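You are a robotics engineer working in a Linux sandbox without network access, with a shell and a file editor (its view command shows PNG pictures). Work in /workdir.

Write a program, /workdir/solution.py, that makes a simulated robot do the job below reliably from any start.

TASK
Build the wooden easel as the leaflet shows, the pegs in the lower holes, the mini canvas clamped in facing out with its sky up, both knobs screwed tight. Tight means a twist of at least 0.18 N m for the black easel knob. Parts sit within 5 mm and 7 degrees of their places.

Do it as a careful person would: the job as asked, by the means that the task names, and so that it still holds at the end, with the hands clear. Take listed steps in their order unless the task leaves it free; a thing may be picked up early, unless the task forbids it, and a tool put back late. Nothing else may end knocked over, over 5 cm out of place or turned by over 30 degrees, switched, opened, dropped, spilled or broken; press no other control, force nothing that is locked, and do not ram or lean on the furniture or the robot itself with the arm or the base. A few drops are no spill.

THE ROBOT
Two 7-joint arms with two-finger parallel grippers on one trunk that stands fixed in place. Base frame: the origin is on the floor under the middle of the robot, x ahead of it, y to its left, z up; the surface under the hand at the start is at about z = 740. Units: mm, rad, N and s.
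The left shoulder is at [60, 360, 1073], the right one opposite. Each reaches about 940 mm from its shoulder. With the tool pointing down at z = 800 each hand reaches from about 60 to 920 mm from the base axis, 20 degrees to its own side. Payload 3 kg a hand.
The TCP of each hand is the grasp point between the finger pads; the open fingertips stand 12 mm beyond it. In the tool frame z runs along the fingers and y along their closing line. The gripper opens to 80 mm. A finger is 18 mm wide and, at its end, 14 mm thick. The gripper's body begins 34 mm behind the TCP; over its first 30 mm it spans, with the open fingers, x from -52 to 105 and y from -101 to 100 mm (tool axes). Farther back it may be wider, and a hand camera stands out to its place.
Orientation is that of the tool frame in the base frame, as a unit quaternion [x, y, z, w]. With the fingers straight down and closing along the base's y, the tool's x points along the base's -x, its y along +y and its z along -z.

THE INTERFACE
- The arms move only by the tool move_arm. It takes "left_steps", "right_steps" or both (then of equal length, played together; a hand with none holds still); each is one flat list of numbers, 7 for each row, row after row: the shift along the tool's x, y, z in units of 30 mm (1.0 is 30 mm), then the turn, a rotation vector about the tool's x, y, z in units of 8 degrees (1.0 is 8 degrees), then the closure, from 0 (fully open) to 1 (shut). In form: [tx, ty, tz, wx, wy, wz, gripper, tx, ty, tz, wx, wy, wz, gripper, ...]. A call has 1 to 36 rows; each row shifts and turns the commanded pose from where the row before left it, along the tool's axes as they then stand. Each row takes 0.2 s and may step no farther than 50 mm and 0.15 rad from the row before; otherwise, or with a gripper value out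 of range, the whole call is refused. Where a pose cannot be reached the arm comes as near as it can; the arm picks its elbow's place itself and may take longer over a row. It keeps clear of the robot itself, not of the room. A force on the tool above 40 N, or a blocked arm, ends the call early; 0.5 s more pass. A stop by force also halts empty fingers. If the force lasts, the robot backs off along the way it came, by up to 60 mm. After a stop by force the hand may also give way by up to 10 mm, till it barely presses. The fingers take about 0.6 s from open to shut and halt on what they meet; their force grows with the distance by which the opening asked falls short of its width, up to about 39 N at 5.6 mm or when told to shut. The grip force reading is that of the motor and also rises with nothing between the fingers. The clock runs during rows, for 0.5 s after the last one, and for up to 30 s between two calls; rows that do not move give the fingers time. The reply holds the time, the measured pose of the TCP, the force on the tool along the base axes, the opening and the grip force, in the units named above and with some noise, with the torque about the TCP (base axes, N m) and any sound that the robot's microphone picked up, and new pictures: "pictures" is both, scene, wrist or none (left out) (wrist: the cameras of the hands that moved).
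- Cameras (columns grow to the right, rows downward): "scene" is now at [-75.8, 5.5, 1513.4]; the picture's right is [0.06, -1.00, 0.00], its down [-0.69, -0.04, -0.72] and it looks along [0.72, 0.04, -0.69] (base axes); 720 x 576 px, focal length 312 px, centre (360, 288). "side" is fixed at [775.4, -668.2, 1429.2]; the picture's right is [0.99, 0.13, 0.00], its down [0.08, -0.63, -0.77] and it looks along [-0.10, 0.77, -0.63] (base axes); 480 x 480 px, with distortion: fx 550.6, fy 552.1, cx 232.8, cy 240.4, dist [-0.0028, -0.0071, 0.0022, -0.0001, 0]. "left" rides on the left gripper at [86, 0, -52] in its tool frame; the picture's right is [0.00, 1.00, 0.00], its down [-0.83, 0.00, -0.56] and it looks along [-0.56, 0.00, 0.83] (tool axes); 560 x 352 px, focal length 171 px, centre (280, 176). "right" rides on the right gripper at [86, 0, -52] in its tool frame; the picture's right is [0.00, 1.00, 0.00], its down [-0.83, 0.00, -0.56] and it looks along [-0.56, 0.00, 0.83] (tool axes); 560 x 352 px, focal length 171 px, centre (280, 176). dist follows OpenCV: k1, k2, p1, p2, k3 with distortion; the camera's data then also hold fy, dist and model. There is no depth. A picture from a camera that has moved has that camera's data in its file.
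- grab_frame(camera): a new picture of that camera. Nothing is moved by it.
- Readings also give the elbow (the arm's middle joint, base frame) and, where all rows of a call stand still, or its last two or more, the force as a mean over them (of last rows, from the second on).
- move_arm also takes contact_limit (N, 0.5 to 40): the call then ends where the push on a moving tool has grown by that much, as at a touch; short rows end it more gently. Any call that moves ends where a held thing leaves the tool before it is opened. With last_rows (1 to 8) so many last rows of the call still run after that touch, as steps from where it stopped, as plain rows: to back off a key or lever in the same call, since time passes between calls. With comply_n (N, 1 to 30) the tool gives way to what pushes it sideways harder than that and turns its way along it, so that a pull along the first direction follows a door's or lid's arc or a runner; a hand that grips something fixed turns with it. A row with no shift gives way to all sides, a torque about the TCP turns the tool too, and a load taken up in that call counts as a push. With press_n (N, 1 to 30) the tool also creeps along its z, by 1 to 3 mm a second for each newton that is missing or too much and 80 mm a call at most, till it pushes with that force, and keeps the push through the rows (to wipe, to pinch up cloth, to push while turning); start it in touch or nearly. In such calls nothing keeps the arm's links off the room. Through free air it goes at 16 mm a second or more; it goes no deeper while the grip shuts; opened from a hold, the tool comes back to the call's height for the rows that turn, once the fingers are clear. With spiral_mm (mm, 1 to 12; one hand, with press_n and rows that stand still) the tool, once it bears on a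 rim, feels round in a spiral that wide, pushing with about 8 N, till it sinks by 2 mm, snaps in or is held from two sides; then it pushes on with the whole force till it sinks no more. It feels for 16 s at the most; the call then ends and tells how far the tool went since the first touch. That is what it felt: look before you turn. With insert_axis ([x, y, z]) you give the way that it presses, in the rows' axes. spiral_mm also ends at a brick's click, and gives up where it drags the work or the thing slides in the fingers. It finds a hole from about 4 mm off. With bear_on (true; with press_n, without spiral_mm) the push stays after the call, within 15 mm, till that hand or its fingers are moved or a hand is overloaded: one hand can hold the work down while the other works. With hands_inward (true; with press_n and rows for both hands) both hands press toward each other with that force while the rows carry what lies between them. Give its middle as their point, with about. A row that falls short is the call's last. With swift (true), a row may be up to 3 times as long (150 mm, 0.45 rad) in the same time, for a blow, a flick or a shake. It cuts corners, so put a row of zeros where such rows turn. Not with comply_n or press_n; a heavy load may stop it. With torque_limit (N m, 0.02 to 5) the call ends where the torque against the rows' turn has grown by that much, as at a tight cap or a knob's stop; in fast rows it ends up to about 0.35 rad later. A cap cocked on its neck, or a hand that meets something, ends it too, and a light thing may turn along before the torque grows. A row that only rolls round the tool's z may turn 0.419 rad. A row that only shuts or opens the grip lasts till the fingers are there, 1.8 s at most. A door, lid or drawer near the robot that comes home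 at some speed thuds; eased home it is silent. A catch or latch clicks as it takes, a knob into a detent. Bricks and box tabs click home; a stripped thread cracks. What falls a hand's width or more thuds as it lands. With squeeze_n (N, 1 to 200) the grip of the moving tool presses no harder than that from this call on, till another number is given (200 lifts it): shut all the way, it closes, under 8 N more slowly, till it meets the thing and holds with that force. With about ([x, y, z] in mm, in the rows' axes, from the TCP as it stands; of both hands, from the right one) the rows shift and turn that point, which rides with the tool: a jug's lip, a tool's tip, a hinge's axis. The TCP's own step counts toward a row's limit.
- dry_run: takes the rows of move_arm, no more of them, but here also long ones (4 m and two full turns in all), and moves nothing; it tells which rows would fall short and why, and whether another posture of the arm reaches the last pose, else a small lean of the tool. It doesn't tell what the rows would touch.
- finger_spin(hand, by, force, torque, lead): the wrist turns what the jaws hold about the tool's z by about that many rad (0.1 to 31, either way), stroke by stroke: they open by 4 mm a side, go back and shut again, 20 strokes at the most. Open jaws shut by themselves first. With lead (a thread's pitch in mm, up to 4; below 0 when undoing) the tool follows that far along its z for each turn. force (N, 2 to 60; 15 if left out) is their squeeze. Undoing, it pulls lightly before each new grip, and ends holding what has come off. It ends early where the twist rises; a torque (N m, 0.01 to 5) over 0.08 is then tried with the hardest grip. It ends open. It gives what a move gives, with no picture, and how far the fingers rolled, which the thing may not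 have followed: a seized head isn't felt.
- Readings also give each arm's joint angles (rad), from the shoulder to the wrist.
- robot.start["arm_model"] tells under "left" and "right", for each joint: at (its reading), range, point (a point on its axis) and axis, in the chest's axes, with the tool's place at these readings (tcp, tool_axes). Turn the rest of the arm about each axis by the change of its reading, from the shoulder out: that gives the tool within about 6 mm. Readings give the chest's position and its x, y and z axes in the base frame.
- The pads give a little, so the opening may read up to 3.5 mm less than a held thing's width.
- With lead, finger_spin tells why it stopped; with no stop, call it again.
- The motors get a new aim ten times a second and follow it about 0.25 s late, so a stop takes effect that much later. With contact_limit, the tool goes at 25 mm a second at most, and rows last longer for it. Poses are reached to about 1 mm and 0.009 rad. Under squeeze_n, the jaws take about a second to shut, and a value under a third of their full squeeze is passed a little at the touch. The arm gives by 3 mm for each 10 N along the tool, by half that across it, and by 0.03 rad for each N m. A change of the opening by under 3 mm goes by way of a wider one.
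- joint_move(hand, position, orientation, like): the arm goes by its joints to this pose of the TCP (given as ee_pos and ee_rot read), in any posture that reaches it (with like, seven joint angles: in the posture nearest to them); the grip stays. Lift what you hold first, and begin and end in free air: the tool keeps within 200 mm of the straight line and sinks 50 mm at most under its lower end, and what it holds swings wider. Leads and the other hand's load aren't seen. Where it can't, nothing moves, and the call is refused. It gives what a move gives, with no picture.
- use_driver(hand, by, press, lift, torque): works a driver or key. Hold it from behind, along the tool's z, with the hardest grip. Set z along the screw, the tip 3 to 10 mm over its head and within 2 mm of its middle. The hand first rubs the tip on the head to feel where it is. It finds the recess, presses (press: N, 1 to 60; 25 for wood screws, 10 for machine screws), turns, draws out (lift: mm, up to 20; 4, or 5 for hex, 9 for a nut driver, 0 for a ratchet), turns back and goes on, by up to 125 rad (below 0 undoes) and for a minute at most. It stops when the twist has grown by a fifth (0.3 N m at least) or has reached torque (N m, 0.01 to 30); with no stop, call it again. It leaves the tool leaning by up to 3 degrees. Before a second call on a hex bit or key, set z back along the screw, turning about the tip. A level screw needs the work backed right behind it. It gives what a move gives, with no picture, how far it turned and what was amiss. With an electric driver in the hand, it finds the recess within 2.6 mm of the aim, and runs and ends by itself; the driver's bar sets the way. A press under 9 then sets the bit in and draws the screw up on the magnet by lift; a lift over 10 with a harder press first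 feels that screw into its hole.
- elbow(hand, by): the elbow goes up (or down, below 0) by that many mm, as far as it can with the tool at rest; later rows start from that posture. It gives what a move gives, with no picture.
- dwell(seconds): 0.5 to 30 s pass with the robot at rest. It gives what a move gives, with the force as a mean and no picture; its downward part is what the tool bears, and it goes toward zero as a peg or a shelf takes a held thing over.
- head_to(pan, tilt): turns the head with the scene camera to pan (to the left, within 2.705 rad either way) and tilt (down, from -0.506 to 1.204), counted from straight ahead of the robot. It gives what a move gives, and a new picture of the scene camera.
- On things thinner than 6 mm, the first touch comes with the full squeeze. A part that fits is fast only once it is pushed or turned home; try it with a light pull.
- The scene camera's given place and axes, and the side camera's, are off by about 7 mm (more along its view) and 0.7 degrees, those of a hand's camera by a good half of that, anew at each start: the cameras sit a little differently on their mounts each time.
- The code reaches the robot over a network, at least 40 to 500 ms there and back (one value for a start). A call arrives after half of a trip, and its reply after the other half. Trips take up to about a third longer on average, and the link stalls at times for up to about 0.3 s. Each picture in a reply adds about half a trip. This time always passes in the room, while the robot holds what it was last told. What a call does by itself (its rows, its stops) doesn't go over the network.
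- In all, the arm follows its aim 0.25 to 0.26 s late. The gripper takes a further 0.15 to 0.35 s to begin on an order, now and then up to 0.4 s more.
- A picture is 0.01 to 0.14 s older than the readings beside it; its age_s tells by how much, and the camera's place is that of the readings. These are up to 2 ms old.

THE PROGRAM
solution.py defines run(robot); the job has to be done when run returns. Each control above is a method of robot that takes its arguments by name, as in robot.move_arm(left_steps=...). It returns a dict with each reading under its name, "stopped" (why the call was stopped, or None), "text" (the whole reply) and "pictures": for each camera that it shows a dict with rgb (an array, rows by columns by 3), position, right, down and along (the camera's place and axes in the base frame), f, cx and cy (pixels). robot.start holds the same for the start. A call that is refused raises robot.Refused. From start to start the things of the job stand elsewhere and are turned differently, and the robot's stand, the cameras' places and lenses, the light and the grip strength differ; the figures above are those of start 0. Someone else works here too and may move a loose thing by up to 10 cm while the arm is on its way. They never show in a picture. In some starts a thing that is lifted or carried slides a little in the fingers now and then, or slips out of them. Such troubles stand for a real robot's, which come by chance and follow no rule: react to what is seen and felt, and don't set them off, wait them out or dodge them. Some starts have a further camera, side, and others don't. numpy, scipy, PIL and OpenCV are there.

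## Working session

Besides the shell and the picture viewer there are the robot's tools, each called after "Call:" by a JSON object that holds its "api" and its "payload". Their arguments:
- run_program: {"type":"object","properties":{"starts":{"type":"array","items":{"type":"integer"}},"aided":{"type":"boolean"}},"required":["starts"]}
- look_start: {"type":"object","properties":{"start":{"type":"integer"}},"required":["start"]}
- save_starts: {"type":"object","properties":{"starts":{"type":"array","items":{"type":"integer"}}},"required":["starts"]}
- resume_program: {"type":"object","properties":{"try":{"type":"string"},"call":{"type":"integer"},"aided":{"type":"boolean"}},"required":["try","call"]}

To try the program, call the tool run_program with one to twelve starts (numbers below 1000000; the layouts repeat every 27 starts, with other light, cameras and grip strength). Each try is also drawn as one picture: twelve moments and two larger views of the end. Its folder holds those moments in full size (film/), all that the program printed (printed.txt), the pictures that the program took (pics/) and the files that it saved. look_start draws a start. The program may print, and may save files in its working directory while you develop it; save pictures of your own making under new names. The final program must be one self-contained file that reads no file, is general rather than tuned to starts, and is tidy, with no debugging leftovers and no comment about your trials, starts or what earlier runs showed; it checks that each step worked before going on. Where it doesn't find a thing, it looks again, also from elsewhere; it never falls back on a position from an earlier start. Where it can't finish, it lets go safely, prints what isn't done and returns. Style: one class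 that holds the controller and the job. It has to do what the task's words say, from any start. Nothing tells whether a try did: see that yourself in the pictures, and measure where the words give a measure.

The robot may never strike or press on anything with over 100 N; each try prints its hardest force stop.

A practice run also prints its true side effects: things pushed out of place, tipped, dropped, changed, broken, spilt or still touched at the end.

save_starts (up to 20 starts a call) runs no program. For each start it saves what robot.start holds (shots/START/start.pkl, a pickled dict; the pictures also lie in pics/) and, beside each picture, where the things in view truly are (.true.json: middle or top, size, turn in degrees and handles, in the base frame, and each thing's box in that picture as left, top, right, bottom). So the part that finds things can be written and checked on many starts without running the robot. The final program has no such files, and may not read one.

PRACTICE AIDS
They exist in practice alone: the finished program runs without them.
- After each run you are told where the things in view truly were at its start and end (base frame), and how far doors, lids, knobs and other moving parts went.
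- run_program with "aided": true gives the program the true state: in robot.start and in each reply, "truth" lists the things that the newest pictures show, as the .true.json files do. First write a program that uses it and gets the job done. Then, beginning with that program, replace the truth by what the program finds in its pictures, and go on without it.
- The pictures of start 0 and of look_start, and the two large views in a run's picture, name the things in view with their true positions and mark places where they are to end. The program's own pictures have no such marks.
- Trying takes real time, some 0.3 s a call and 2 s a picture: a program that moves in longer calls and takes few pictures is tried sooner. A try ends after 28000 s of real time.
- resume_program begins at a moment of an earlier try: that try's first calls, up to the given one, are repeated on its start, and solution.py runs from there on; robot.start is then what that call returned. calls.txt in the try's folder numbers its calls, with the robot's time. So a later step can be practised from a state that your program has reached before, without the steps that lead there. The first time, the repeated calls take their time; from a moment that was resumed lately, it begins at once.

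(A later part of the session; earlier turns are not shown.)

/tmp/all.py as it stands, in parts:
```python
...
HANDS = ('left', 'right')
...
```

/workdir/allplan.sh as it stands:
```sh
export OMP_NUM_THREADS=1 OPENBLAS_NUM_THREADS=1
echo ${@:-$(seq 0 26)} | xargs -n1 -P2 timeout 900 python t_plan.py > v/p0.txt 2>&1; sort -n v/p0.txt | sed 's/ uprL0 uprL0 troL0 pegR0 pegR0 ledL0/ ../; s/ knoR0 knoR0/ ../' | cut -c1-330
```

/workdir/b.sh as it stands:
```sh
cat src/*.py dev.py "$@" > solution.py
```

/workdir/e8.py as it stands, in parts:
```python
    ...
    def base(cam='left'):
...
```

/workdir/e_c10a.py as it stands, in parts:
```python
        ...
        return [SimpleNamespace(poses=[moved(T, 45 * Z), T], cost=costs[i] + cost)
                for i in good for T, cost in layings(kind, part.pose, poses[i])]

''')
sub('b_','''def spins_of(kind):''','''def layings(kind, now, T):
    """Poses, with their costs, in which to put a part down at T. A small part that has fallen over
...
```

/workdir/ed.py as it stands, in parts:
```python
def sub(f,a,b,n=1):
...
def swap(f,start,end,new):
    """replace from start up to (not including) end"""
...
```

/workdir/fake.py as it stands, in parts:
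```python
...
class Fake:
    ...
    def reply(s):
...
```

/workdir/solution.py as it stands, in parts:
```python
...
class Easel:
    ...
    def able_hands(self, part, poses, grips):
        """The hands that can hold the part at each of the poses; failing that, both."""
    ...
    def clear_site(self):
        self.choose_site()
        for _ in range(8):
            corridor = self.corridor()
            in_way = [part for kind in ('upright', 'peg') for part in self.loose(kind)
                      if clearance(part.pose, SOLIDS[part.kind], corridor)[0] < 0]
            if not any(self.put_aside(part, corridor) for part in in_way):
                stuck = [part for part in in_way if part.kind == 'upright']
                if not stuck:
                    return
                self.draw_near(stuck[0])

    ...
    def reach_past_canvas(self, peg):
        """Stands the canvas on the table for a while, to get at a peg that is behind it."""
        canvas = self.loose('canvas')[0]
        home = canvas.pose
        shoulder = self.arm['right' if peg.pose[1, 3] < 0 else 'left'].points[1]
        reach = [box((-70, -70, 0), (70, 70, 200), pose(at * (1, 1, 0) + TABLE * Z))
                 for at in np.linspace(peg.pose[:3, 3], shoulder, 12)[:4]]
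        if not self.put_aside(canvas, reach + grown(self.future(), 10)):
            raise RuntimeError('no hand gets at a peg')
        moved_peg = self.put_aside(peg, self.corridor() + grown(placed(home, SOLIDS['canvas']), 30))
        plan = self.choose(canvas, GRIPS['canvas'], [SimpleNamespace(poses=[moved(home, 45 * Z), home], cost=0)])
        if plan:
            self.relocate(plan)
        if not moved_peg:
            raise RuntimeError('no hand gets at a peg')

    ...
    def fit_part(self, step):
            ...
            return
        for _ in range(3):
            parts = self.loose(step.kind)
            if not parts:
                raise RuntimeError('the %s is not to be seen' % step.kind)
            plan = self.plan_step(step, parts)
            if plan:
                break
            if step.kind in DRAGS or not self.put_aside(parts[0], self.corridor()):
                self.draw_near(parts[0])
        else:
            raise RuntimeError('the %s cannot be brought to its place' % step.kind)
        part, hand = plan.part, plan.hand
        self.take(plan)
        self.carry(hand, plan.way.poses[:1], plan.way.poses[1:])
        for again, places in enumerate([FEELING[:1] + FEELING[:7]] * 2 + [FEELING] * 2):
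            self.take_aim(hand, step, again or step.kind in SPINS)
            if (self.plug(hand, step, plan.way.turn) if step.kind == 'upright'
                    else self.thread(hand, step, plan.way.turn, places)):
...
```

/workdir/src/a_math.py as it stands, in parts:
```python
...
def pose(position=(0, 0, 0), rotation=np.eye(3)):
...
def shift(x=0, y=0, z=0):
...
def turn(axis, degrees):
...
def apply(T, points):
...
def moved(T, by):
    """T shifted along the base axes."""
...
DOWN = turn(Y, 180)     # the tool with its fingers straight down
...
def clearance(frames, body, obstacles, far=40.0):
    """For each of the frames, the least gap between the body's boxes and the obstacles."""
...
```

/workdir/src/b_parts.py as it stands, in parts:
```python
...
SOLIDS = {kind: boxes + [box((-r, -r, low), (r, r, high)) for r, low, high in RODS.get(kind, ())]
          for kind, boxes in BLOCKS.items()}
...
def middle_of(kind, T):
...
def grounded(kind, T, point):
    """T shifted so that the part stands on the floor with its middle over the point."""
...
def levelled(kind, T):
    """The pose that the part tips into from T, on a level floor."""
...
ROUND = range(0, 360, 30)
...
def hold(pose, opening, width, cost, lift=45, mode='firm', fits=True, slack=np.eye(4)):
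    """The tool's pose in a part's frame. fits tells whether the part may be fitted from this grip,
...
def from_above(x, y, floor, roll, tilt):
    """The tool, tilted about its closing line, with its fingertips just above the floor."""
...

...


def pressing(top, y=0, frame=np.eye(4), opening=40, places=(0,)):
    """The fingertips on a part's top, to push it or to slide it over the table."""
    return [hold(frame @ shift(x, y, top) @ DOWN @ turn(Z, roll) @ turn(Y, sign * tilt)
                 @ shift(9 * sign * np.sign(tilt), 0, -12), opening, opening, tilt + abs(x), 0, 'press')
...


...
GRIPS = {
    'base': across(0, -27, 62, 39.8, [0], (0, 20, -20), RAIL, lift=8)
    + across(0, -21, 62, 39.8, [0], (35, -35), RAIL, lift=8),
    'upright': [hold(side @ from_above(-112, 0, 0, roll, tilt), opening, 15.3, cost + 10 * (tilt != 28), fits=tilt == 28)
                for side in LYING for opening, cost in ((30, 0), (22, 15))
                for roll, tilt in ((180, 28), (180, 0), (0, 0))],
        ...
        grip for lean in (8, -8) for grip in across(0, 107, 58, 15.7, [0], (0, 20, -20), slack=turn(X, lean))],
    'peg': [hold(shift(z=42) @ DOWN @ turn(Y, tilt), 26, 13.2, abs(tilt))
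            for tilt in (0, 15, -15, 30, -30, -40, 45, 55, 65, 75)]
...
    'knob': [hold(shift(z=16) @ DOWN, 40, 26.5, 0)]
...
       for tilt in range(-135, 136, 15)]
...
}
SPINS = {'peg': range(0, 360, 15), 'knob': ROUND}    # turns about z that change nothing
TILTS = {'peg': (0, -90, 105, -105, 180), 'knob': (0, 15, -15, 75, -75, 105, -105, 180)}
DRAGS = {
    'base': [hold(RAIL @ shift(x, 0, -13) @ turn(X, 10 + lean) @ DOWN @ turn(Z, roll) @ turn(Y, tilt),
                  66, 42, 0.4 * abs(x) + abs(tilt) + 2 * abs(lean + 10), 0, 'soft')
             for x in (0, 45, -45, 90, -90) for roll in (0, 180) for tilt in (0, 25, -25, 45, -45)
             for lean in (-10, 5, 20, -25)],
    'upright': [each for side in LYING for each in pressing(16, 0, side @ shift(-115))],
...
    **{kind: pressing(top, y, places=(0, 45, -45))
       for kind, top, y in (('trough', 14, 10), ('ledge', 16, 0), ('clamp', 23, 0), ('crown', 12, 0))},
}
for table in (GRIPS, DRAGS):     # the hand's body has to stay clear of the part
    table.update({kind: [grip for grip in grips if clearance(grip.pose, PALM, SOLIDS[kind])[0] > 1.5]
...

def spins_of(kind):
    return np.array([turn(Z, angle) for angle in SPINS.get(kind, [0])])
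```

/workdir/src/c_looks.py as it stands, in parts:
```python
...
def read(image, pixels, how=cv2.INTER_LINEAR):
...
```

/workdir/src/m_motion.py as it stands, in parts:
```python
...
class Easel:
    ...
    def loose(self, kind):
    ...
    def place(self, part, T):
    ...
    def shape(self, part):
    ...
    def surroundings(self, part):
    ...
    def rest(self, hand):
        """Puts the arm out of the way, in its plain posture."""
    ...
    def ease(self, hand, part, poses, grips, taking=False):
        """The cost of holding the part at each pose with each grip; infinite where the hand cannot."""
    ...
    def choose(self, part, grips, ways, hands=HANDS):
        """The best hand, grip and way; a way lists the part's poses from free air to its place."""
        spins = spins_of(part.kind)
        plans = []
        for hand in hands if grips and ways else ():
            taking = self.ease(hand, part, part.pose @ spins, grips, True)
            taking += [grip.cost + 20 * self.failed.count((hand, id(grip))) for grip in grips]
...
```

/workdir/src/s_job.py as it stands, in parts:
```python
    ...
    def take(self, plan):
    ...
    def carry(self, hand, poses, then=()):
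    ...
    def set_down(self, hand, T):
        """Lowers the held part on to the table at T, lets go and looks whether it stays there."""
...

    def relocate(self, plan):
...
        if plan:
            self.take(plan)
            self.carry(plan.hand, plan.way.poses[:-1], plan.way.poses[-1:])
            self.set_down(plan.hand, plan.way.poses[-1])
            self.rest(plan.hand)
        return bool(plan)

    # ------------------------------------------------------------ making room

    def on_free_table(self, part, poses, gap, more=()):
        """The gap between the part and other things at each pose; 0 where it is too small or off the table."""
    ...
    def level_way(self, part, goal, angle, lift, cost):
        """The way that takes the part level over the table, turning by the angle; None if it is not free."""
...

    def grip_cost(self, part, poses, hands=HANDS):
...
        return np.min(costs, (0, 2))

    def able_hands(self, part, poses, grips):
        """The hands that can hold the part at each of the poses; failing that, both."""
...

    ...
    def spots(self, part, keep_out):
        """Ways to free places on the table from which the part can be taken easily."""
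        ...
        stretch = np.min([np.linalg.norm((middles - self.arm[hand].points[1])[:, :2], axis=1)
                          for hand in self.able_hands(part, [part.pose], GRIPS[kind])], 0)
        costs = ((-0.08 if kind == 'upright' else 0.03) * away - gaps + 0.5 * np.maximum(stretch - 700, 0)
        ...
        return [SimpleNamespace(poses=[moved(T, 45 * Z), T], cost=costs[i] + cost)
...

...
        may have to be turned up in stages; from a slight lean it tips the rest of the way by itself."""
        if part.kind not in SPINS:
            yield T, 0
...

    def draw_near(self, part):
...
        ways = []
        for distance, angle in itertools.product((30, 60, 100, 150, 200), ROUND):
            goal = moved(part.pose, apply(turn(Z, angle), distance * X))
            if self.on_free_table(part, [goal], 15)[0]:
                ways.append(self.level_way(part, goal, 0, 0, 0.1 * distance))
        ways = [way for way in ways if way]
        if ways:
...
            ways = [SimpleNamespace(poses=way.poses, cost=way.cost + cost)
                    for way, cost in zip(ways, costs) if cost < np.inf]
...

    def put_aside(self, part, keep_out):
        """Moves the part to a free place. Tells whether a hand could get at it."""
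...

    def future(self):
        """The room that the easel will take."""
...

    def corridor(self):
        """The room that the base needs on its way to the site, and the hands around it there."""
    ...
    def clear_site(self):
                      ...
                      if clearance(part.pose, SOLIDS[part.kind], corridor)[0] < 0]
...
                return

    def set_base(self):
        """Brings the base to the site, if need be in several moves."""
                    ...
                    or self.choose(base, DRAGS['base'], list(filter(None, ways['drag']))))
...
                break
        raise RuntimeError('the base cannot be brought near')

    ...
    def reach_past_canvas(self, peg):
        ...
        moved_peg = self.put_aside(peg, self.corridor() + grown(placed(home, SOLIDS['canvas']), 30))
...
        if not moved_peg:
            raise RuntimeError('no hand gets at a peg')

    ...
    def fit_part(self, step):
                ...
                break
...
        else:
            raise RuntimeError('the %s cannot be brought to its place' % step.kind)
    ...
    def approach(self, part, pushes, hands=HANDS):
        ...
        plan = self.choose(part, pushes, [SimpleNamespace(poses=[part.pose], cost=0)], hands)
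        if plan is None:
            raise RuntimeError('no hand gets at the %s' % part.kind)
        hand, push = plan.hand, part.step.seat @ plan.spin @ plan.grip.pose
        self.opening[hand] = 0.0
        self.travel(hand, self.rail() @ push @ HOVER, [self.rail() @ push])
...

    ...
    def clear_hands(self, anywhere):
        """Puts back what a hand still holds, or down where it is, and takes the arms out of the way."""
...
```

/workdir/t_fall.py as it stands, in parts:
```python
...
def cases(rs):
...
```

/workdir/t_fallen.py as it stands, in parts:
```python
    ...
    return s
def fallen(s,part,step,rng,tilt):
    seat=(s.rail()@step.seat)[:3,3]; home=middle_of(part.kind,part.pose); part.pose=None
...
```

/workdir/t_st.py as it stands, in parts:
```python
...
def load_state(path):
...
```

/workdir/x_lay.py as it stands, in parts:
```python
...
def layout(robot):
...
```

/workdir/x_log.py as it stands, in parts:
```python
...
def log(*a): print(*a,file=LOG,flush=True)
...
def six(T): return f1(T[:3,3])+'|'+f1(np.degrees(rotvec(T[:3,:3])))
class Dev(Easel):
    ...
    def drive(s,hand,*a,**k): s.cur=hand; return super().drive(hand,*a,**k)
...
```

View /workdir/v/a.png

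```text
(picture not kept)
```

```bash
cd /workdir; grep -n "def layings" src/*.py; cat > e_c10b.py <<'EOF'
from ed import *
swap('b_','def layings(kind, now, T):','def spins_of(kind):','')
swap('b_',"    'peg': [hold(shift(z=42)","SPINS = {",'''    'peg': [hold(shift(z=42) @ DOWN @ turn(Y, tilt), 26, 13.2, abs(tilt))
            for tilt in (0, 15, -15, 30, -30, -40, 45, 55, 65, 75)]
    + picking(shift(z=41) @ turn(Y, 90), -7, (0, 180), 26, 13.2, 40)
    + picking(shift(z=48) @ turn(Y, 180), 8, [0], 26, 13.2, 40, fits=False)
    + picking(shift(z=24) @ turn(Y, 90), -7, (90, -90), 60, 47, 70, fits=False)
    + picking(shift(z=38) @ turn(Y, 90), -7, (30, -30, 150, -150), 34, 18, 120, fits=False, mode='soft'),
    'knob': [hold(shift(z=16) @ DOWN, 40, 26.5, 0)]
    + [hold(shift(z=13) @ DOWN @ turn(Y, tilt) @ shift(z=-6), 38, 26.5, 40 + abs(tilt), fits=False)
       for tilt in range(-135, 136, 15)]
    + picking(shift(z=20) @ turn(Y, 180), 0.5, [0], 38, 26.5, 40, fits=False)
    + picking(shift(z=10) @ turn(Y, 90), -11, (90, -90), 32, 19.5, 70, fits=False),
}
''')
sub('b_','''def pressing(top,''','''def picking(frame, floor, rolls, opening, width, cost, **more):
    """Grips on a small part that has fallen over; the farther from its axis, the less handy."""
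    poses = [frame @ from_above(0, 0, floor, roll, tilt) for roll in rolls for tilt in (-28, -18, 0, 25, 45)]
    return [hold(T, opening, width, cost + np.degrees(np.arccos(-0.999 * T[2, 2])), **more) for T in poses]


def pressing(top,''')
sub('b_','''    **{kind: pressing(top, y, places=(0, 45, -45))''','''    'knob': pressing(20, opening=0) + pressing(0, 0, turn(Y, 180), 0)
    + [each for roll in (0, 45, 90, 135) for each in pressing(13, 0, shift(z=13) @ turn(Y, 90) @ turn(Z, roll), 0)],
    **{kind: pressing(top, y, places=(0, 45, -45))''')
swap('s_','    def grip_cost(self, part, poses, hands=HANDS):','    def able_hands','''    def grip_cost(self, part, poses, hands=HANDS):
        """For each of the part's poses, the cost of the best grip; only plain ones count unless it has fallen over."""
        grips = [grip for grip in GRIPS[part.kind] if grip.cost == 0 or part.kind in SPINS and poses[0][2, 2] < 0.9]
        costs = [self.ease(hand, part, np.array(poses) @ spin, grips) + [grip.cost for grip in grips]
                 for hand in hands for spin in spins_of(part.kind)[::3]]
        return np.min(costs, (0, 2))

''')
sub('s_','''                for i in good for T, cost in layings(kind, part.pose, poses[i])]
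''','''                for i in good for T, cost in self.layings(part, poses[i]) if cost < np.inf]

    def layings(self, part, T):
        """Poses, with their costs, in which to put the part down at T. A small part that has fallen over
        may have to be turned up in stages; from a slight lean it tips the rest of the way by itself."""
        if part.kind not in SPINS:
            yield T, 0
        for tilt in TILTS.get(part.kind, ()):
            if abs(tilt) < 20 + np.degrees(np.arccos(0.999 * part.pose[2, 2])):
                poses = [grounded(part.kind, turn(Z, angle) @ turn(Y, tilt), T[:3, 3]) for angle in range(0, 360, 45)]
                rests = [levelled(part.kind, each) for each in poses]
                yield from zip(poses, self.grip_cost(part, rests) if abs(tilt) > 45 else [abs(tilt)] * len(poses))
''')
swap('s_','    def draw_near(self, part):','    def future(self):','''    def draw_near(self, part):
        """Slides a part that the fingers cannot get at to where they can. Tells whether it could."""
        ways = []
        for distance, angle in itertools.product((30, 60, 100, 150, 200), ROUND):
            goal = moved(part.pose, apply(turn(Z, angle), distance * X))
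            if self.on_free_table(part, [goal], 15)[0]:
                ways.append(self.level_way(part, goal, 0, 0, 0.1 * distance))
        ways = [way for way in ways if way]
        if ways:
            costs = self.grip_cost(part, [levelled(part.kind, way.poses[-1]) for way in ways])
            ways = [SimpleNamespace(poses=way.poses, cost=way.cost + cost)
                    for way, cost in zip(ways, costs) if cost < np.inf]
        return self.relocate(self.choose(part, DRAGS.get(part.kind), ways))

    def put_aside(self, part, keep_out):
        """Moves the part to a free place. Tells whether a hand could get at it."""
        return self.relocate(self.choose(part, GRIPS[part.kind], self.spots(part, keep_out)))

''')
swap('s_','    def relocate(self, plan):','    # ------------------------------------------------------------ making room','''    def relocate(self, plan):
        """Moves a part on the table. Tells whether there was a plan for it."""
        if plan:
            self.take(plan)
            self.carry(plan.hand, plan.way.poses[:-1], plan.way.poses[-1:])
            self.set_down(plan.hand, plan.way.poses[-1])
            self.rest(plan.hand)
        return bool(plan)

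''')
swap('s_','''            if not any(self.put_aside(part, corridor) for part in in_way):''','    def set_base','''            if not (any(self.put_aside(part, corridor) for part in in_way) or any(map(self.draw_near, in_way))):
                return

''')
sub('s_','''            if plan is None:
                break
            self.relocate(plan)
        raise RuntimeError('the base cannot''','''            if not self.relocate(plan):
                break
        raise RuntimeError('the base cannot''')
sub('s_','''        plan = self.choose(canvas, GRIPS['canvas'], [SimpleNamespace(poses=[moved(home, 45 * Z), home], cost=0)])
        if plan:
            self.relocate(plan)
''','''        self.relocate(self.choose(canvas, GRIPS['canvas'], [SimpleNamespace(poses=[moved(home, 45 * Z), home], cost=0)]))
''')
sub('s_','''            if step.kind in DRAGS or not self.put_aside(parts[0], self.corridor()):
                self.draw_near(parts[0])
''','''            if not (self.put_aside(parts[0], self.corridor()) or self.draw_near(parts[0])):
                raise RuntimeError('no hand gets at the %s' % step.kind)
''')
EOF
python e_c10b.py; export OMP_NUM_THREADS=1 OPENBLAS_NUM_THREADS=1
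(timeout 560 python t_fallen.py 0 8 peg knobside knobover > v/f0.txt 2>&1 &) ; timeout 560 python t_fallen.py 5 8 peg2 knob knobside > v/f1.txt 2>&1; sleep 5; cat v/f0.txt v/f1.txt | cut -c1-170
```

```text
src/b_parts.py:282:def layings(kind, now, T):
0 peg 0 [1, -160, 7] 156 FAIL no hand gets at the peg 30s 
0 peg 1 [-54, -5, 23] 18 FAIL no hand gets at the peg 33s 
0 peg 2 [-63, -367, 7] 102 ok 51s pegR130>600,-380,-90 pegR85>540,-300,135 pegR0
0 peg 3 [-4, -365, 7] -172 ok 74s pegRs225>540,-300,-135 pegR105>600,-380,-90 pegR85>540,-300,135 pegR0
0 peg 4 [-41, -86, 23] 59 FAIL no hand gets at the peg 26s 
0 peg 5 [-49, -363, 7] -78 ok 63s pegR105>540,-300,0 pegL102>600,520,135 pegL0
0 peg 6 [79, -154, 7] 42 FAIL no hand gets at the peg 32s 
0 peg 7 [23, -130, 7] 7 FAIL no hand gets at the peg 28s 
0 knobside 0 [51, -163, 13] -107 ok 16s knoR115>540,-240,180 knoR0
0 knobside 1 [57, -97, 29] -83 FAIL no hand gets at the knob 13s 
0 knobside 2 [30, -216, 13] -14 FAIL no hand gets at the knob 14s 
0 knobside 3 [15, -168, 13] -129 FAIL no hand gets at the knob 14s 
0 knobside 4 [43, -79, 29] 171 FAIL no hand gets at the knob 16s 
0 knobside 5 [66, -174, 13] -79 ok 22s knoR100>540,-240,0 knoR0
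0 knobside 6 [68, -217, 13] 98 ok 14s knoR115>540,-240,0 knoR0
0 knobside 7 [49, -170, 13] -110 ok 15s knoR115>540,-240,180 knoR0
0 knobover 0 [55, -199, 8] -45 ok 58s knoR217>540,-240,180 knoR115>600,300,-135 knoL85>600,220,-135 knoL0
0 knobover 1 [69, 25, 24] 91 FAIL no hand gets at the knob 22s 
5 peg2 0 [84, 217, 23] -71 ok 60s pegL147>600,440,45 pegL102>600,440,135 pegL0
5 peg2 1 [90, 220, 23] 45 ok 29s pegL112>600,440,135 pegL0
5 peg2 2 [28, 250, 7] 31 ok 51s pegLs188>600,440,45 pegL102>600,440,-135 pegL0
5 peg2 3 [-12, 456, 7] -80 ok 60s pegL85>600,440,-45 pegL102>600,440,135 pegL0
5 peg2 4 [-16, 182, 7] 8 ok 56s pegL159>600,440,180 pegL102>600,440,135 pegL0
5 peg2 5 [57, 174, 7] 34 ok 61s pegLs210>600,440,-45 pegL102>600,440,135 pegL0
5 peg2 6 [9, 289, 7] -36 ok 29s pegL112>600,440,135 pegL0
5 peg2 7 [56, 164, 7] -56 ok 53s pegL159>600,440,180 pegL102>600,440,135 pegL0
5 knob 0 [-18, -319, 12] -83 ok 1s knoR0
5 knob 1 [-35, -260, 12] 57 ok 2s knoR0
5 knob 2 [71, -207, 12] 105 FAIL no hand gets at the knob 12s 
5 knob 3 [43, -111, 28] -176 ok 7s knoR100>570,-220,-135 knoR0
5 knob 4 [-35, -237, 12] 170 ok 2s knoR0
5 knob 5 [9, -152, 12] 60 ok 6s knoR55>720,-340,0 knoR0
5 knob 6 [69, -194, 12] 26 FAIL no hand gets at the knob 5s 
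5 knob 7 [91, -170, 12] 43 ok 12s knoR70>570,-220,-135 knoR0
5 knobside 0 [-18, -319, 13] -83 FAIL no hand gets at the knob 17s 
5 knobside 1 [-35, -260, 13] 57 ok 42s knoR115>570,-220,-135 knoR85>570,-220,45 knoR0
5 knobside 2 [75, -158, 13] 180 FAIL no hand gets at the knob 17s 
5 knobside 3 [43, -111, 29] -176 FAIL no hand gets at the knob 17s 
```

```bash
cd /workdir; cat > e_c10c.py <<'EOF'
from ed import *
swap('b_','def picking(frame','def pressing(top,','''def picking(frame, floor, rolls, opening, width, cost, mode='firm'):
    """Grips on a small part that has fallen over; the farther from its axis, the less handy."""
    poses = [frame @ from_above(0, 0, floor, roll, tilt) for roll in rolls for tilt in (-28, -18, 0, 25, 45, 60)]
    return [hold(T, opening, width, cost + np.degrees(np.arccos(-0.999 * T[2, 2])), 45, mode, False) for T in poses]


''')
sub('b_',"26, 13.2, 40, fits=False)","26, 13.2, 40)")
sub('b_',"47, 70, fits=False)","47, 70)")
sub('b_',"120, fits=False, mode='soft')","120, 'soft')")
sub('b_',"26.5, 40, fits=False)","26.5, 40)")
sub('b_',"19.5, 70, fits=False)","19.5, 70)")
EOF
python e_c10c.py; cat > t_ff.py <<'EOF'
exec(open('t_st.py').read())
for n in sys.argv[1:]:
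    s=load_state('v/ff_%s.pkl'%n); s.failed=[]; kind=[k for k in SOLIDS if n.split('_')[1].startswith(k)][0]; p=s.loose(kind)[0]; c=middle_of(kind,p.pose)
    out=[]
    for G in (GRIPS,DRAGS):
        g=G.get(kind)
        if g: out.append([(h[0],int(np.isfinite(s.ease(h,p,p.pose@spins_of(kind),g,True)).sum())) for h in HANDS])
    ways=[s.level_way(p,goal,0,0,0) for d in (30,60,100,150,200) for a in ROUND if s.on_free_table(p,[goal:=moved(p.pose,apply(turn(Z,a),d*X))],15)[0]]
    print(n,(c-s.base.pose[:3,3]).round(),out,'ways',len(ways),sum(map(bool,ways)),'gap %.1f'%clearance(p.pose,s.shape(p),s.surroundings(p),10)[0])
EOF
export OMP_NUM_THREADS=1 OPENBLAS_NUM_THREADS=1; python t_ff.py 0_peg0 0_peg1 0_peg4 0_peg6 0_peg7 0_knobside1 0_knobside2 0_knobside3 0_knobside4 0_knobover1 5_knob2 5_knob6 5_knobside0 5_knobside2 5_knobside3
```

```text
0_peg0 [   1. -160.    7.] [[('l', 0), ('r', 0)]] ways 10 5 gap 7.7
0_peg1 [-54.  -5.  23.] [[('l', 3), ('r', 3)]] ways 2 0 gap 0.0
0_peg4 [-41. -86.  23.] [[('l', 0), ('r', 0)]] ways 4 0 gap -0.0
0_peg6 [  79. -154.    7.] [[('l', 0), ('r', 0)]] ways 21 14 gap 10.0
0_peg7 [  23. -130.    7.] [[('l', 0), ('r', 0)]] ways 11 8 gap 1.6
0_knobside1 [ 57. -97.  29.] [[('l', 0), ('r', 0)], [('l', 0), ('r', 7)]] ways 17 17 gap -0.0
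0_knobside2 [  30. -216.   13.] [[('l', 0), ('r', 0)], [('l', 5), ('r', 30)]] ways 22 13 gap 7.8
0_knobside3 [  15. -168.   13.] [[('l', 0), ('r', 0)], [('l', 4), ('r', 31)]] ways 17 11 gap 10.0
0_knobside4 [ 43. -79.  29.] [[('l', 0), ('r', 0)], [('l', 0), ('r', 0)]] ways 14 13 gap -0.0
0_knobover1 [69. 25. 24.] [[('l', 0), ('r', 0)], [('l', 0), ('r', 0)]] ways 23 21 gap 0.0
5_knob2 [  71. -207.   12.] [[('l', 0), ('r', 0)], [('l', 0), ('r', 14)]] ways 19 11 gap -1.5
5_knob6 [  69. -194.   12.] [[('l', 0), ('r', 0)], [('l', 0), ('r', 4)]] ways 17 11 gap -3.6
5_knobside0 [ -18. -319.   13.] [[('l', 0), ('r', 27)], [('l', 11), ('r', 102)]] ways 22 18 gap 10.0
5_knobside2 [  75. -158.   13.] [[('l', 0), ('r', 12)], [('l', 0), ('r', 21)]] ways 24 17 gap 10.0
5_knobside3 [  43. -111.   29.] [[('l', 0), ('r', 0)], [('l', 0), ('r', 4)]] ways 14 13 gap -0.0
```

```bash
cd /workdir; cat > e_c10d.py <<'EOF'
from ed import *
swap('b_',"    'knob': pressing(20, opening=0)","    **{kind: pressing(top, y",'''    **{kind: [each for height, tilt, top in sides for roll in (0, 45, 90, 135)
              for each in pressing(top, 0, shift(z=height) @ turn(Y, tilt) @ turn(Z, roll), 0)]
       for kind, sides in (('peg', [(38, 90, 7), (38, -90, 7)]),
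                           ('knob', [(0, 0, 20), (0, 180, 0), (13, 90, 13), (13, -90, 13)]))},
''')
sub('m_','''        spins = spins_of(part.kind)
        plans = []
        for hand in hands if grips and ways else ():
''','''        if not grips or not ways:
            return None
        spins, plans = spins_of(part.kind)[:None if grips[0].lift else 1], []
        for hand in hands:
''')
sub('s_',"part.step.seat @ plan.spin @ plan.grip.pose","part.step.seat @ plan.grip.pose")
EOF
python e_c10d.py; export OMP_NUM_THREADS=1 OPENBLAS_NUM_THREADS=1
(timeout 1500 python t_fallen.py 0 8 peg knobside knobover > v/f0.txt 2>&1 &) ; (timeout 1500 python t_fallen.py 5 8 knob knobside upright trough ledge clamp crown crownside crownover > v/f1.txt 2>&1 &); sleep 570; cat v/f0.txt v/f1.txt | cut -c1-170
```

```text
0 peg 0 [1, -160, 7] 156 FAIL no hand gets at the peg 38s 
0 peg 1 [-54, -5, 23] 18 FAIL no hand gets at the peg 38s 
0 peg 2 [-63, -367, 7] 102 ok 62s pegR130>600,-380,-90 pegR85>540,-300,135 pegR0
0 peg 3 [-4, -365, 7] -172 ok 62s pegRs210>540,-300,0 pegL70>600,520,0 pegL0
0 peg 4 [-41, -86, 23] 59 FAIL no hand gets at the peg 30s 
0 peg 5 [-49, -363, 7] -78 ok 79s pegR105>540,-300,0 pegL70>600,520,0 pegL0
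0 peg 6 [79, -154, 7] 42 ok 112s pegRp20>659,-133,41 pegRs210>540,-300,0 pegL70>600,520,0 pegL0
0 peg 7 [23, -130, 7] 7 FAIL no hand gets at the peg 39s 
0 knobside 0 [51, -163, 13] -107 ok 21s knoR115>540,-240,180 knoR0
0 knobside 1 [57, -97, 29] -83 ok 34s knoRp50>666,-136,-82 knoR85>540,-240,45 knoR0
0 knobside 2 [30, -216, 13] -14 ok 36s knoRp0>666,-180,-14 knoR100>540,-240,0 knoR0
5 knob 0 [-18, -319, 12] -83 ok 2s knoR0
5 knob 1 [-35, -260, 12] 57 ok 1s knoR0
5 knob 2 [71, -207, 12] 105 FAIL no hand gets at the knob 8s 
5 knob 3 [43, -111, 28] -176 ok 8s knoR100>570,-220,-135 knoR0
5 knob 4 [-35, -237, 12] 170 ok 2s knoR0
5 knob 5 [9, -152, 12] 60 ok 8s knoR55>720,-340,0 knoR0
5 knob 6 [69, -194, 12] 26 FAIL no hand gets at the knob 6s 
5 knob 7 [91, -170, 12] 43 ok 14s knoR70>570,-220,-135 knoR0
5 knobside 0 [-18, -319, 13] -83 ok 48s knoRp0>539,-358,-83 knoR100>570,-220,0 knoR0
5 knobside 1 [-35, -260, 13] 57 ok 40s knoR115>570,-220,-135 knoR85>570,-220,45 knoR0
5 knobside 2 [75, -158, 13] 180 ok 38s knoRp35>535,-168,179 knoR55>720,-340,0 knoR0
5 knobside 3 [43, -111, 29] -176 FAIL no hand gets at the knob 22s 
5 knobside 4 [-35, -237, 13] 170 ok 24s knoL85>570,-220,0 knoR0
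5 knobside 5 [9, -152, 13] 60 ok 67s knoR145>720,-340,180 knoR115>570,-220,-135 knoR85>570,-220,45 knoR0
5 knobside 6 [138, -191, 13] 104 ok 45s knoR145>570,-220,-135 knoR85>570,-220,45 knoR0
5 knobside 7 [91, -170, 13] 43 FAIL the knob cannot be brought to its place 129s knoRp20>731,-179,43 knoRp20>716,-205,0 knoRp20>742,-190,0 knoRp20>794,-160,0 knoR160>570,
5 upright 0 [79, 449, 8] 10 ok 1s uprL0
5 upright 1 [66, 87, 24] -74 FAIL no hand gets at the upright 3s 
5 upright 2 [35, 513, 8] -6 ok 4s uprLp0>704,502,-6 uprL0
5 upright 3 [-9, 551, 8] -10 ok 1s uprL0
5 upright 4 [12, 493, 8] 168 ok 6s uprL10>660,580,133 uprL0
5 upright 5 [-7, 533, 8] -169 ok 5s uprL10>660,580,0 uprL0
5 upright 6 [54, 493, 8] 157 ok 3s uprLp0>663,543,157 uprL0
5 upright 7 [121, 441, 8] -88 ok 1s uprL0
5 trough 0 [68, 38, 23] 100 FAIL no hand gets at the trough 3s 
5 trough 1 [-12, 233, 7] 97 ok 4s troLp0>572,238,97 troL0
5 trough 2 [-51, 101, 23] -116 ok 1s troL0
5 trough 3 [-47, 244, 7] -146 ok 1s troL0
5 trough 4 [-60, 53, 23] -82 ok 1s troL0
5 trough 5 [-78, 110, 23] -115 ok 1s troL0
5 trough 6 [-44, 278, 7] -98 ok 1s troL0
5 trough 7 [-4, 223, 7] -87 ok 1s troL0
5 ledge 0 [38, 259, 8] -135 ok 1s ledL0
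5 ledge 1 [69, 239, 8] -55 ok 1s ledL0
5 ledge 2 [97, 151, 8] 168 ok 1s ledL0
5 ledge 3 [15, 221, 8] -40 ok 1s ledL0
5 ledge 4 [47, 249, 8] -96 ok 1s ledL0
5 ledge 5 [90, 369, 8] 86 ok 4s ledL12>600,300,89 ledL0
5 ledge 6 [77, 170, 8] 142 ok 1s ledL0
5 ledge 7 [39, 305, 8] 66 ok 1s ledL0
5 clamp 0 [117, 216, 15] -20 ok 1s claL0
5 clamp 1 [155, 321, 15] -158 ok 1s claL0
5 clamp 2 [205, 267, 15] -80 ok 1s claL0
5 clamp 3 [155, 267, 15] 44 ok 1s claL0
5 clamp 4 [125, 270, 15] -78 ok 1s claL0
5 clamp 5 [148, 135, 15] 107 ok 14s claL30>630,240,180 claL0
5 clamp 6 [165, 341, 15] -77 ok 1s claL0
5 clamp 7 [63, 98, 31] -79 FAIL no hand gets at the clamp 5s 
5 crown 0 [239, 232, 6] -14 ok 1s croL18
5 crown 1 [134, 214, 6] -170 ok 1s croL0
5 crown 2 [237, 363, 6] -31 ok 1s croL18
5 crown 3 [133, 128, 6] 103 ok 1s croL53
5 crown 4 [116, 130, 6] 101 ok 0s croL53
5 crown 5 [185, 188, 6] -151 ok 1s croL0
5 crown 6 [161, 243, 6] 116 ok 1s croL0
5 crown 7 [254, 307, 6] -32 ok 1s croL20
5 crownside 0 [239, 232, 12] -104 FAIL no hand gets at the crown 0s 
5 crownside 1 [92, 169, 12] 177 FAIL no hand gets at the crown 0s 
5 crownside 2 [237, 363, 12] -121 FAIL no hand gets at the crown 0s 
5 crownside 3 [133, 128, 12] 13 FAIL no hand gets at the crown 0s 
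5 crownside 4 [116, 130, 12] 11 FAIL no hand gets at the crown 0s 
5 crownside 5 [185, 188, 12] 119 FAIL no hand gets at the crown 0s 
5 crownside 6 [161, 243, 12] 26 FAIL no hand gets at the crown 0s 
5 crownside 7 [254, 307, 12] -122 FAIL no hand gets at the crown 0s 
5 crownover 0 [239, 232, 6] -14 FAIL no hand gets at the crown 0s 
5 crownover 1 [134, 214, 6] -170 FAIL no hand gets at the crown 0s 
5 crownover 2 [237, 363, 6] -31 FAIL no hand gets at the crown 0s 
5 crownover 3 [133, 128, 6] 103 FAIL no hand gets at the crown 0s 
5 crownover 4 [116, 130, 6] 101 FAIL no hand gets at the crown 0s 
5 crownover 5 [185, 188, 6] -151 FAIL no hand gets at the crown 0s 
5 crownover 6 [161, 243, 6] 116 FAIL no hand gets at the crown 0s 
5 crownover 7 [254, 307, 6] -32 FAIL no hand gets at the crown 0s 
```

```bash
cd /workdir; pkill -f t_fallen.py; cat x_lay.py | cut -c1-200 | head -8; cat > x_slip.py <<'EOF'
_take,_go=Dev.take,Dev.go
ODDS=dict(peg=0.45,knob=0.45,upright=0.15,trough=0.25,ledge=0.25,clamp=0.25,crown=0.25)
def lose(s,hand,rows):
    p=s.held[hand]; log('DROP',p.kind,six(p.pose)); s.held[hand]=None; s.place(p,None); s.opening[hand]=s.grip[hand].opening+6
    s.drive(hand,rows or [s.aim[hand]],squeeze_n=200); s.drops+=1; s.dropped[p.kind]=1; raise RuntimeError('the %s was dropped for practice'%p.kind)
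def take(s,plan):
    _take(s,plan); s.due=None
    if SLIPPY and plan.grip.lift and s.drops<4 and plan.part.kind not in s.dropped and s.rng.random()<ODDS.get(plan.part.kind,0):
        if s.rng.random()<0.45: lose(s,plan.hand,[])
        s.due=s.rng.uniform(0.1,0.75)
def go(s,hand,path):
    if path and s.held[hand] and getattr(s,'due',None):
        k=int(s.due*len(path))+1; s.due=None; _go(s,hand,path[:k]); lose(s,hand,path[k:k+1])
    _go(s,hand,path)
Dev.take,Dev.go=take,go; Dev.drops=0; Dev.dropped={}
_run1=run
def run(robot):
    global CAP,SLIPPY
    L=layout(robot); SLIPPY=L%3!=0; log('layout',L,'slippy',SLIPPY); CAP=11 if SLIPPY else 6; Dev.rng=np.random.default_rng(L+int(robot.start['left_ee_pos'][0]*10))
    _run1(robot)
EOF
cat > x_cap.py <<'EOF'
_att=Dev.attempt
def att(s,*a):
    ok=_att(s,*a); s.bad=getattr(s,'bad',0)+(not ok)
    s.row=0 if ok and a[0].__name__ not in('survey','clear_hands') else getattr(s,'row',0)+(not ok)
    if s.bad>=CAP or s.row>=4 or s.reply['t']>4500: log('CAP'); raise SystemExit
    return ok
Dev.attempt=att; CAP=5
_run0=run
def run(robot):
    try: _run0(robot)
    except SystemExit: pass
EOF
export OMP_NUM_THREADS=1 OPENBLAS_NUM_THREADS=1; timeout 500 sh allplan.sh 1 7 8 14 17 22
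```

```text
BASES={0: {'brush trough': [586.0, 340.0, 747.0], 'canvas ledge': [671.0, 336.0, 751.0], 'easel base': [800.0, 64.0, 770.0], 'fittings block': [604.0, -216.0, 760.0], 'mini canvas': [755.0, -250.0, 81
def layout(robot):
    return min(BASES,key=lambda L:sum(np.linalg.norm(np.subtract(BASES[L][t['name']],t['centre'])) for t in robot.start['truth'] if t['name'] in BASES[L]))
1 ok cpu 37 t 802 short 0 room 0.03 uprL0>660,580,0 uprL0>660,520,-83 basL35>610,-10,-90 pegRs161>660,-380,45 .. canR0 claL0 croL0 ..
7 ok cpu 54 t 886 short 0 room 0.06 uprL0>660,580,0 uprL10>660,520,0 basL0>609,-10,-89 canR0>540,-280,-90 pegR45>660,-200,-45 canR0>761,-271,-74 .. canR0 claL0 croLp35>816,282,-100 croL0 ..
8 ok cpu 46 t 811 short 0 room 0.05 uprL0>660,580,-83 uprL0>660,520,-83 basL0>610,-10,-90 pegR15>690,-220,-45 .. canR0 claL0 croL38 ..
14 ok cpu 63 t 859 short 0 room 0.02 uprL0>660,580,-82 uprL0>660,520,0 basLs30>610,-10,-90 canR0>630,-420,180 pegR45>690,-240,89 canR0>783,-240,-82 .. canR0 claL0 croL38 ..
17 ok cpu 69 t 898 short 0 room 0.03 uprL10>720,600,100 pegR0>720,-300,0 uprLp0>615,194,92 uprL0>720,660,0 basL20>650,40,-89 .. canR67 claL0 croLp50>810,471,-102 croL0 knoR0 knoL55>660,240,45 knoL0
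22 ok cpu 76 t 899 short 0 room 0.04 uprL0>660,660,0 uprL0>600,660,0 pegL0>570,-220,0 basL20>610,10,-90 pegL40>600,220,-45 uprL0 uprL0 troL0 pegL0 pegL0 ledL0 canR0 claL0 croLp80>832,358,-65 croL0 knoR0 knoL70>600,300,135 knoL0
```

```bash
cd /workdir; cat > e_c10e.py <<'EOF'
from ed import *
swap('b_',"    'peg': [hold(shift(z=42)","SPINS = {",'''    'peg': [hold(shift(z=42) @ DOWN @ turn(Y, tilt), 26, 13.2, abs(tilt))
            for tilt in (0, 15, -15, 30, -30, -40, 45, 55, 65, 75)],
    'knob': [hold(shift(z=16) @ DOWN, 40, 26.5, 0)] + [
        hold(shift(z=13) @ DOWN @ turn(Y, tilt) @ shift(z=-6), 38, 26.5, 40 + abs(tilt), fits=False)
        for tilt in range(-135, 136, 15)],
}
PICKS = {   # further grips on the small parts, for when they have fallen over
    'peg': picking(shift(z=41) @ turn(Y, 90), -7, (0, 180), 26, 13.2, 40)
    + picking(shift(z=48) @ turn(Y, 180), 8, [0], 26, 13.2, 40)
    + picking(shift(z=24) @ turn(Y, 90), -7, (90, -90), 60, 47, 70)
    + picking(shift(z=38) @ turn(Y, 90), -7, (30, -30, 150, -150), 34, 18, 120, 'soft'),
    'knob': picking(shift(z=20) @ turn(Y, 180), 0.5, [0], 38, 26.5, 40)
    + picking(shift(z=10) @ turn(Y, 90), -11, (90, -90), 32, 19.5, 70),
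}
''')
sub('b_','for table in (GRIPS, DRAGS):','for table in (GRIPS, PICKS, DRAGS):')
sub('b_','''def spins_of(kind):''','''def fallen(kind, T):
    return kind in PICKS and T[2, 2] < 0.9


def grips_of(kind, T):
    return GRIPS[kind] + (PICKS[kind] if fallen(kind, T) else [])


def spins_of(kind):''')
sub('s_',"GRIPS[part.kind] if grip.cost == 0 or part.kind in SPINS and poses[0][2, 2] < 0.9]","grips_of(part.kind, poses[0]) if grip.cost == 0 or fallen(part.kind, poses[0])]")
sub('s_',"self.able_hands(part, [part.pose], GRIPS[kind])","self.able_hands(part, [part.pose], grips_of(kind, part.pose))")
sub('s_',"self.choose(part, GRIPS[part.kind], self.spots(part, keep_out))","self.choose(part, grips_of(part.kind, part.pose), self.spots(part, keep_out))")
EOF
python e_c10e.py; export OMP_NUM_THREADS=1 OPENBLAS_NUM_THREADS=1; (timeout 200 python t_fallen.py 5 2 peg2 > v/f1.txt 2>&1 &); timeout 200 python t_plan.py 1 | cut -c1-250; sleep 30; cat v/f1.txt; sh b.sh x_log.py x_lay.py x_cap.py x_slip.py; python -c "import ast;ast.parse(open('solution.py').read())"
```

```text
1 ok cpu 52 t 864 short 0 room 0.03 uprL0>660,580,0 uprL0>660,520,-83 basL35>610,-10,-90 canR0>630,-420,180 pegR15>630,-220,0 canR0>806,-298,-76 uprL0 uprL0 troL0 pegR0 pegR0 ledL0 canR0 claL0 croL0 knoR0 knoR0
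Traceback (most recent call last):
  File "/workdir/t_fallen.py", line 35, in <module>
    try: s.fit_part(step)
         ~~~~~~~~~~^^^^^^
  File "<string>", line 1927, in fit_part
  File "<string>", line 1722, in put_aside
  File "<string>", line 544, in grips_of
TypeError: fallen() missing 3 required positional arguments: 'step', 'rng', and 'tilt'
```

```bash
cd /workdir; sed -i 's/def fallen(s,/def felled(s,/; s/ fallen(s,part/ felled(s,part/' t_fallen.py; export OMP_NUM_THREADS=1 OPENBLAS_NUM_THREADS=1; timeout 200 python t_fallen.py 5 1 peg2 knobside; grep -n "^def \|^[A-Z_]* *=" dev.py x_log.py x_slip.py x_lay.py | sed 's/.*:\(def \)\?\([A-Za-z_0-9]*\).*/\2/' | while read n; do grep -q "^def $n(\|^$n *=" src/*.py && echo clash $n; done
```

```text
5 peg2 0 [84, 217, 23] -71 ok 54s pegL147>600,440,45 pegL102>600,440,135 pegL0
5 knobside 0 [-18, -319, 13] -83 ok 43s knoRp0>539,-358,-83 knoR100>570,-220,0 knoR0
```

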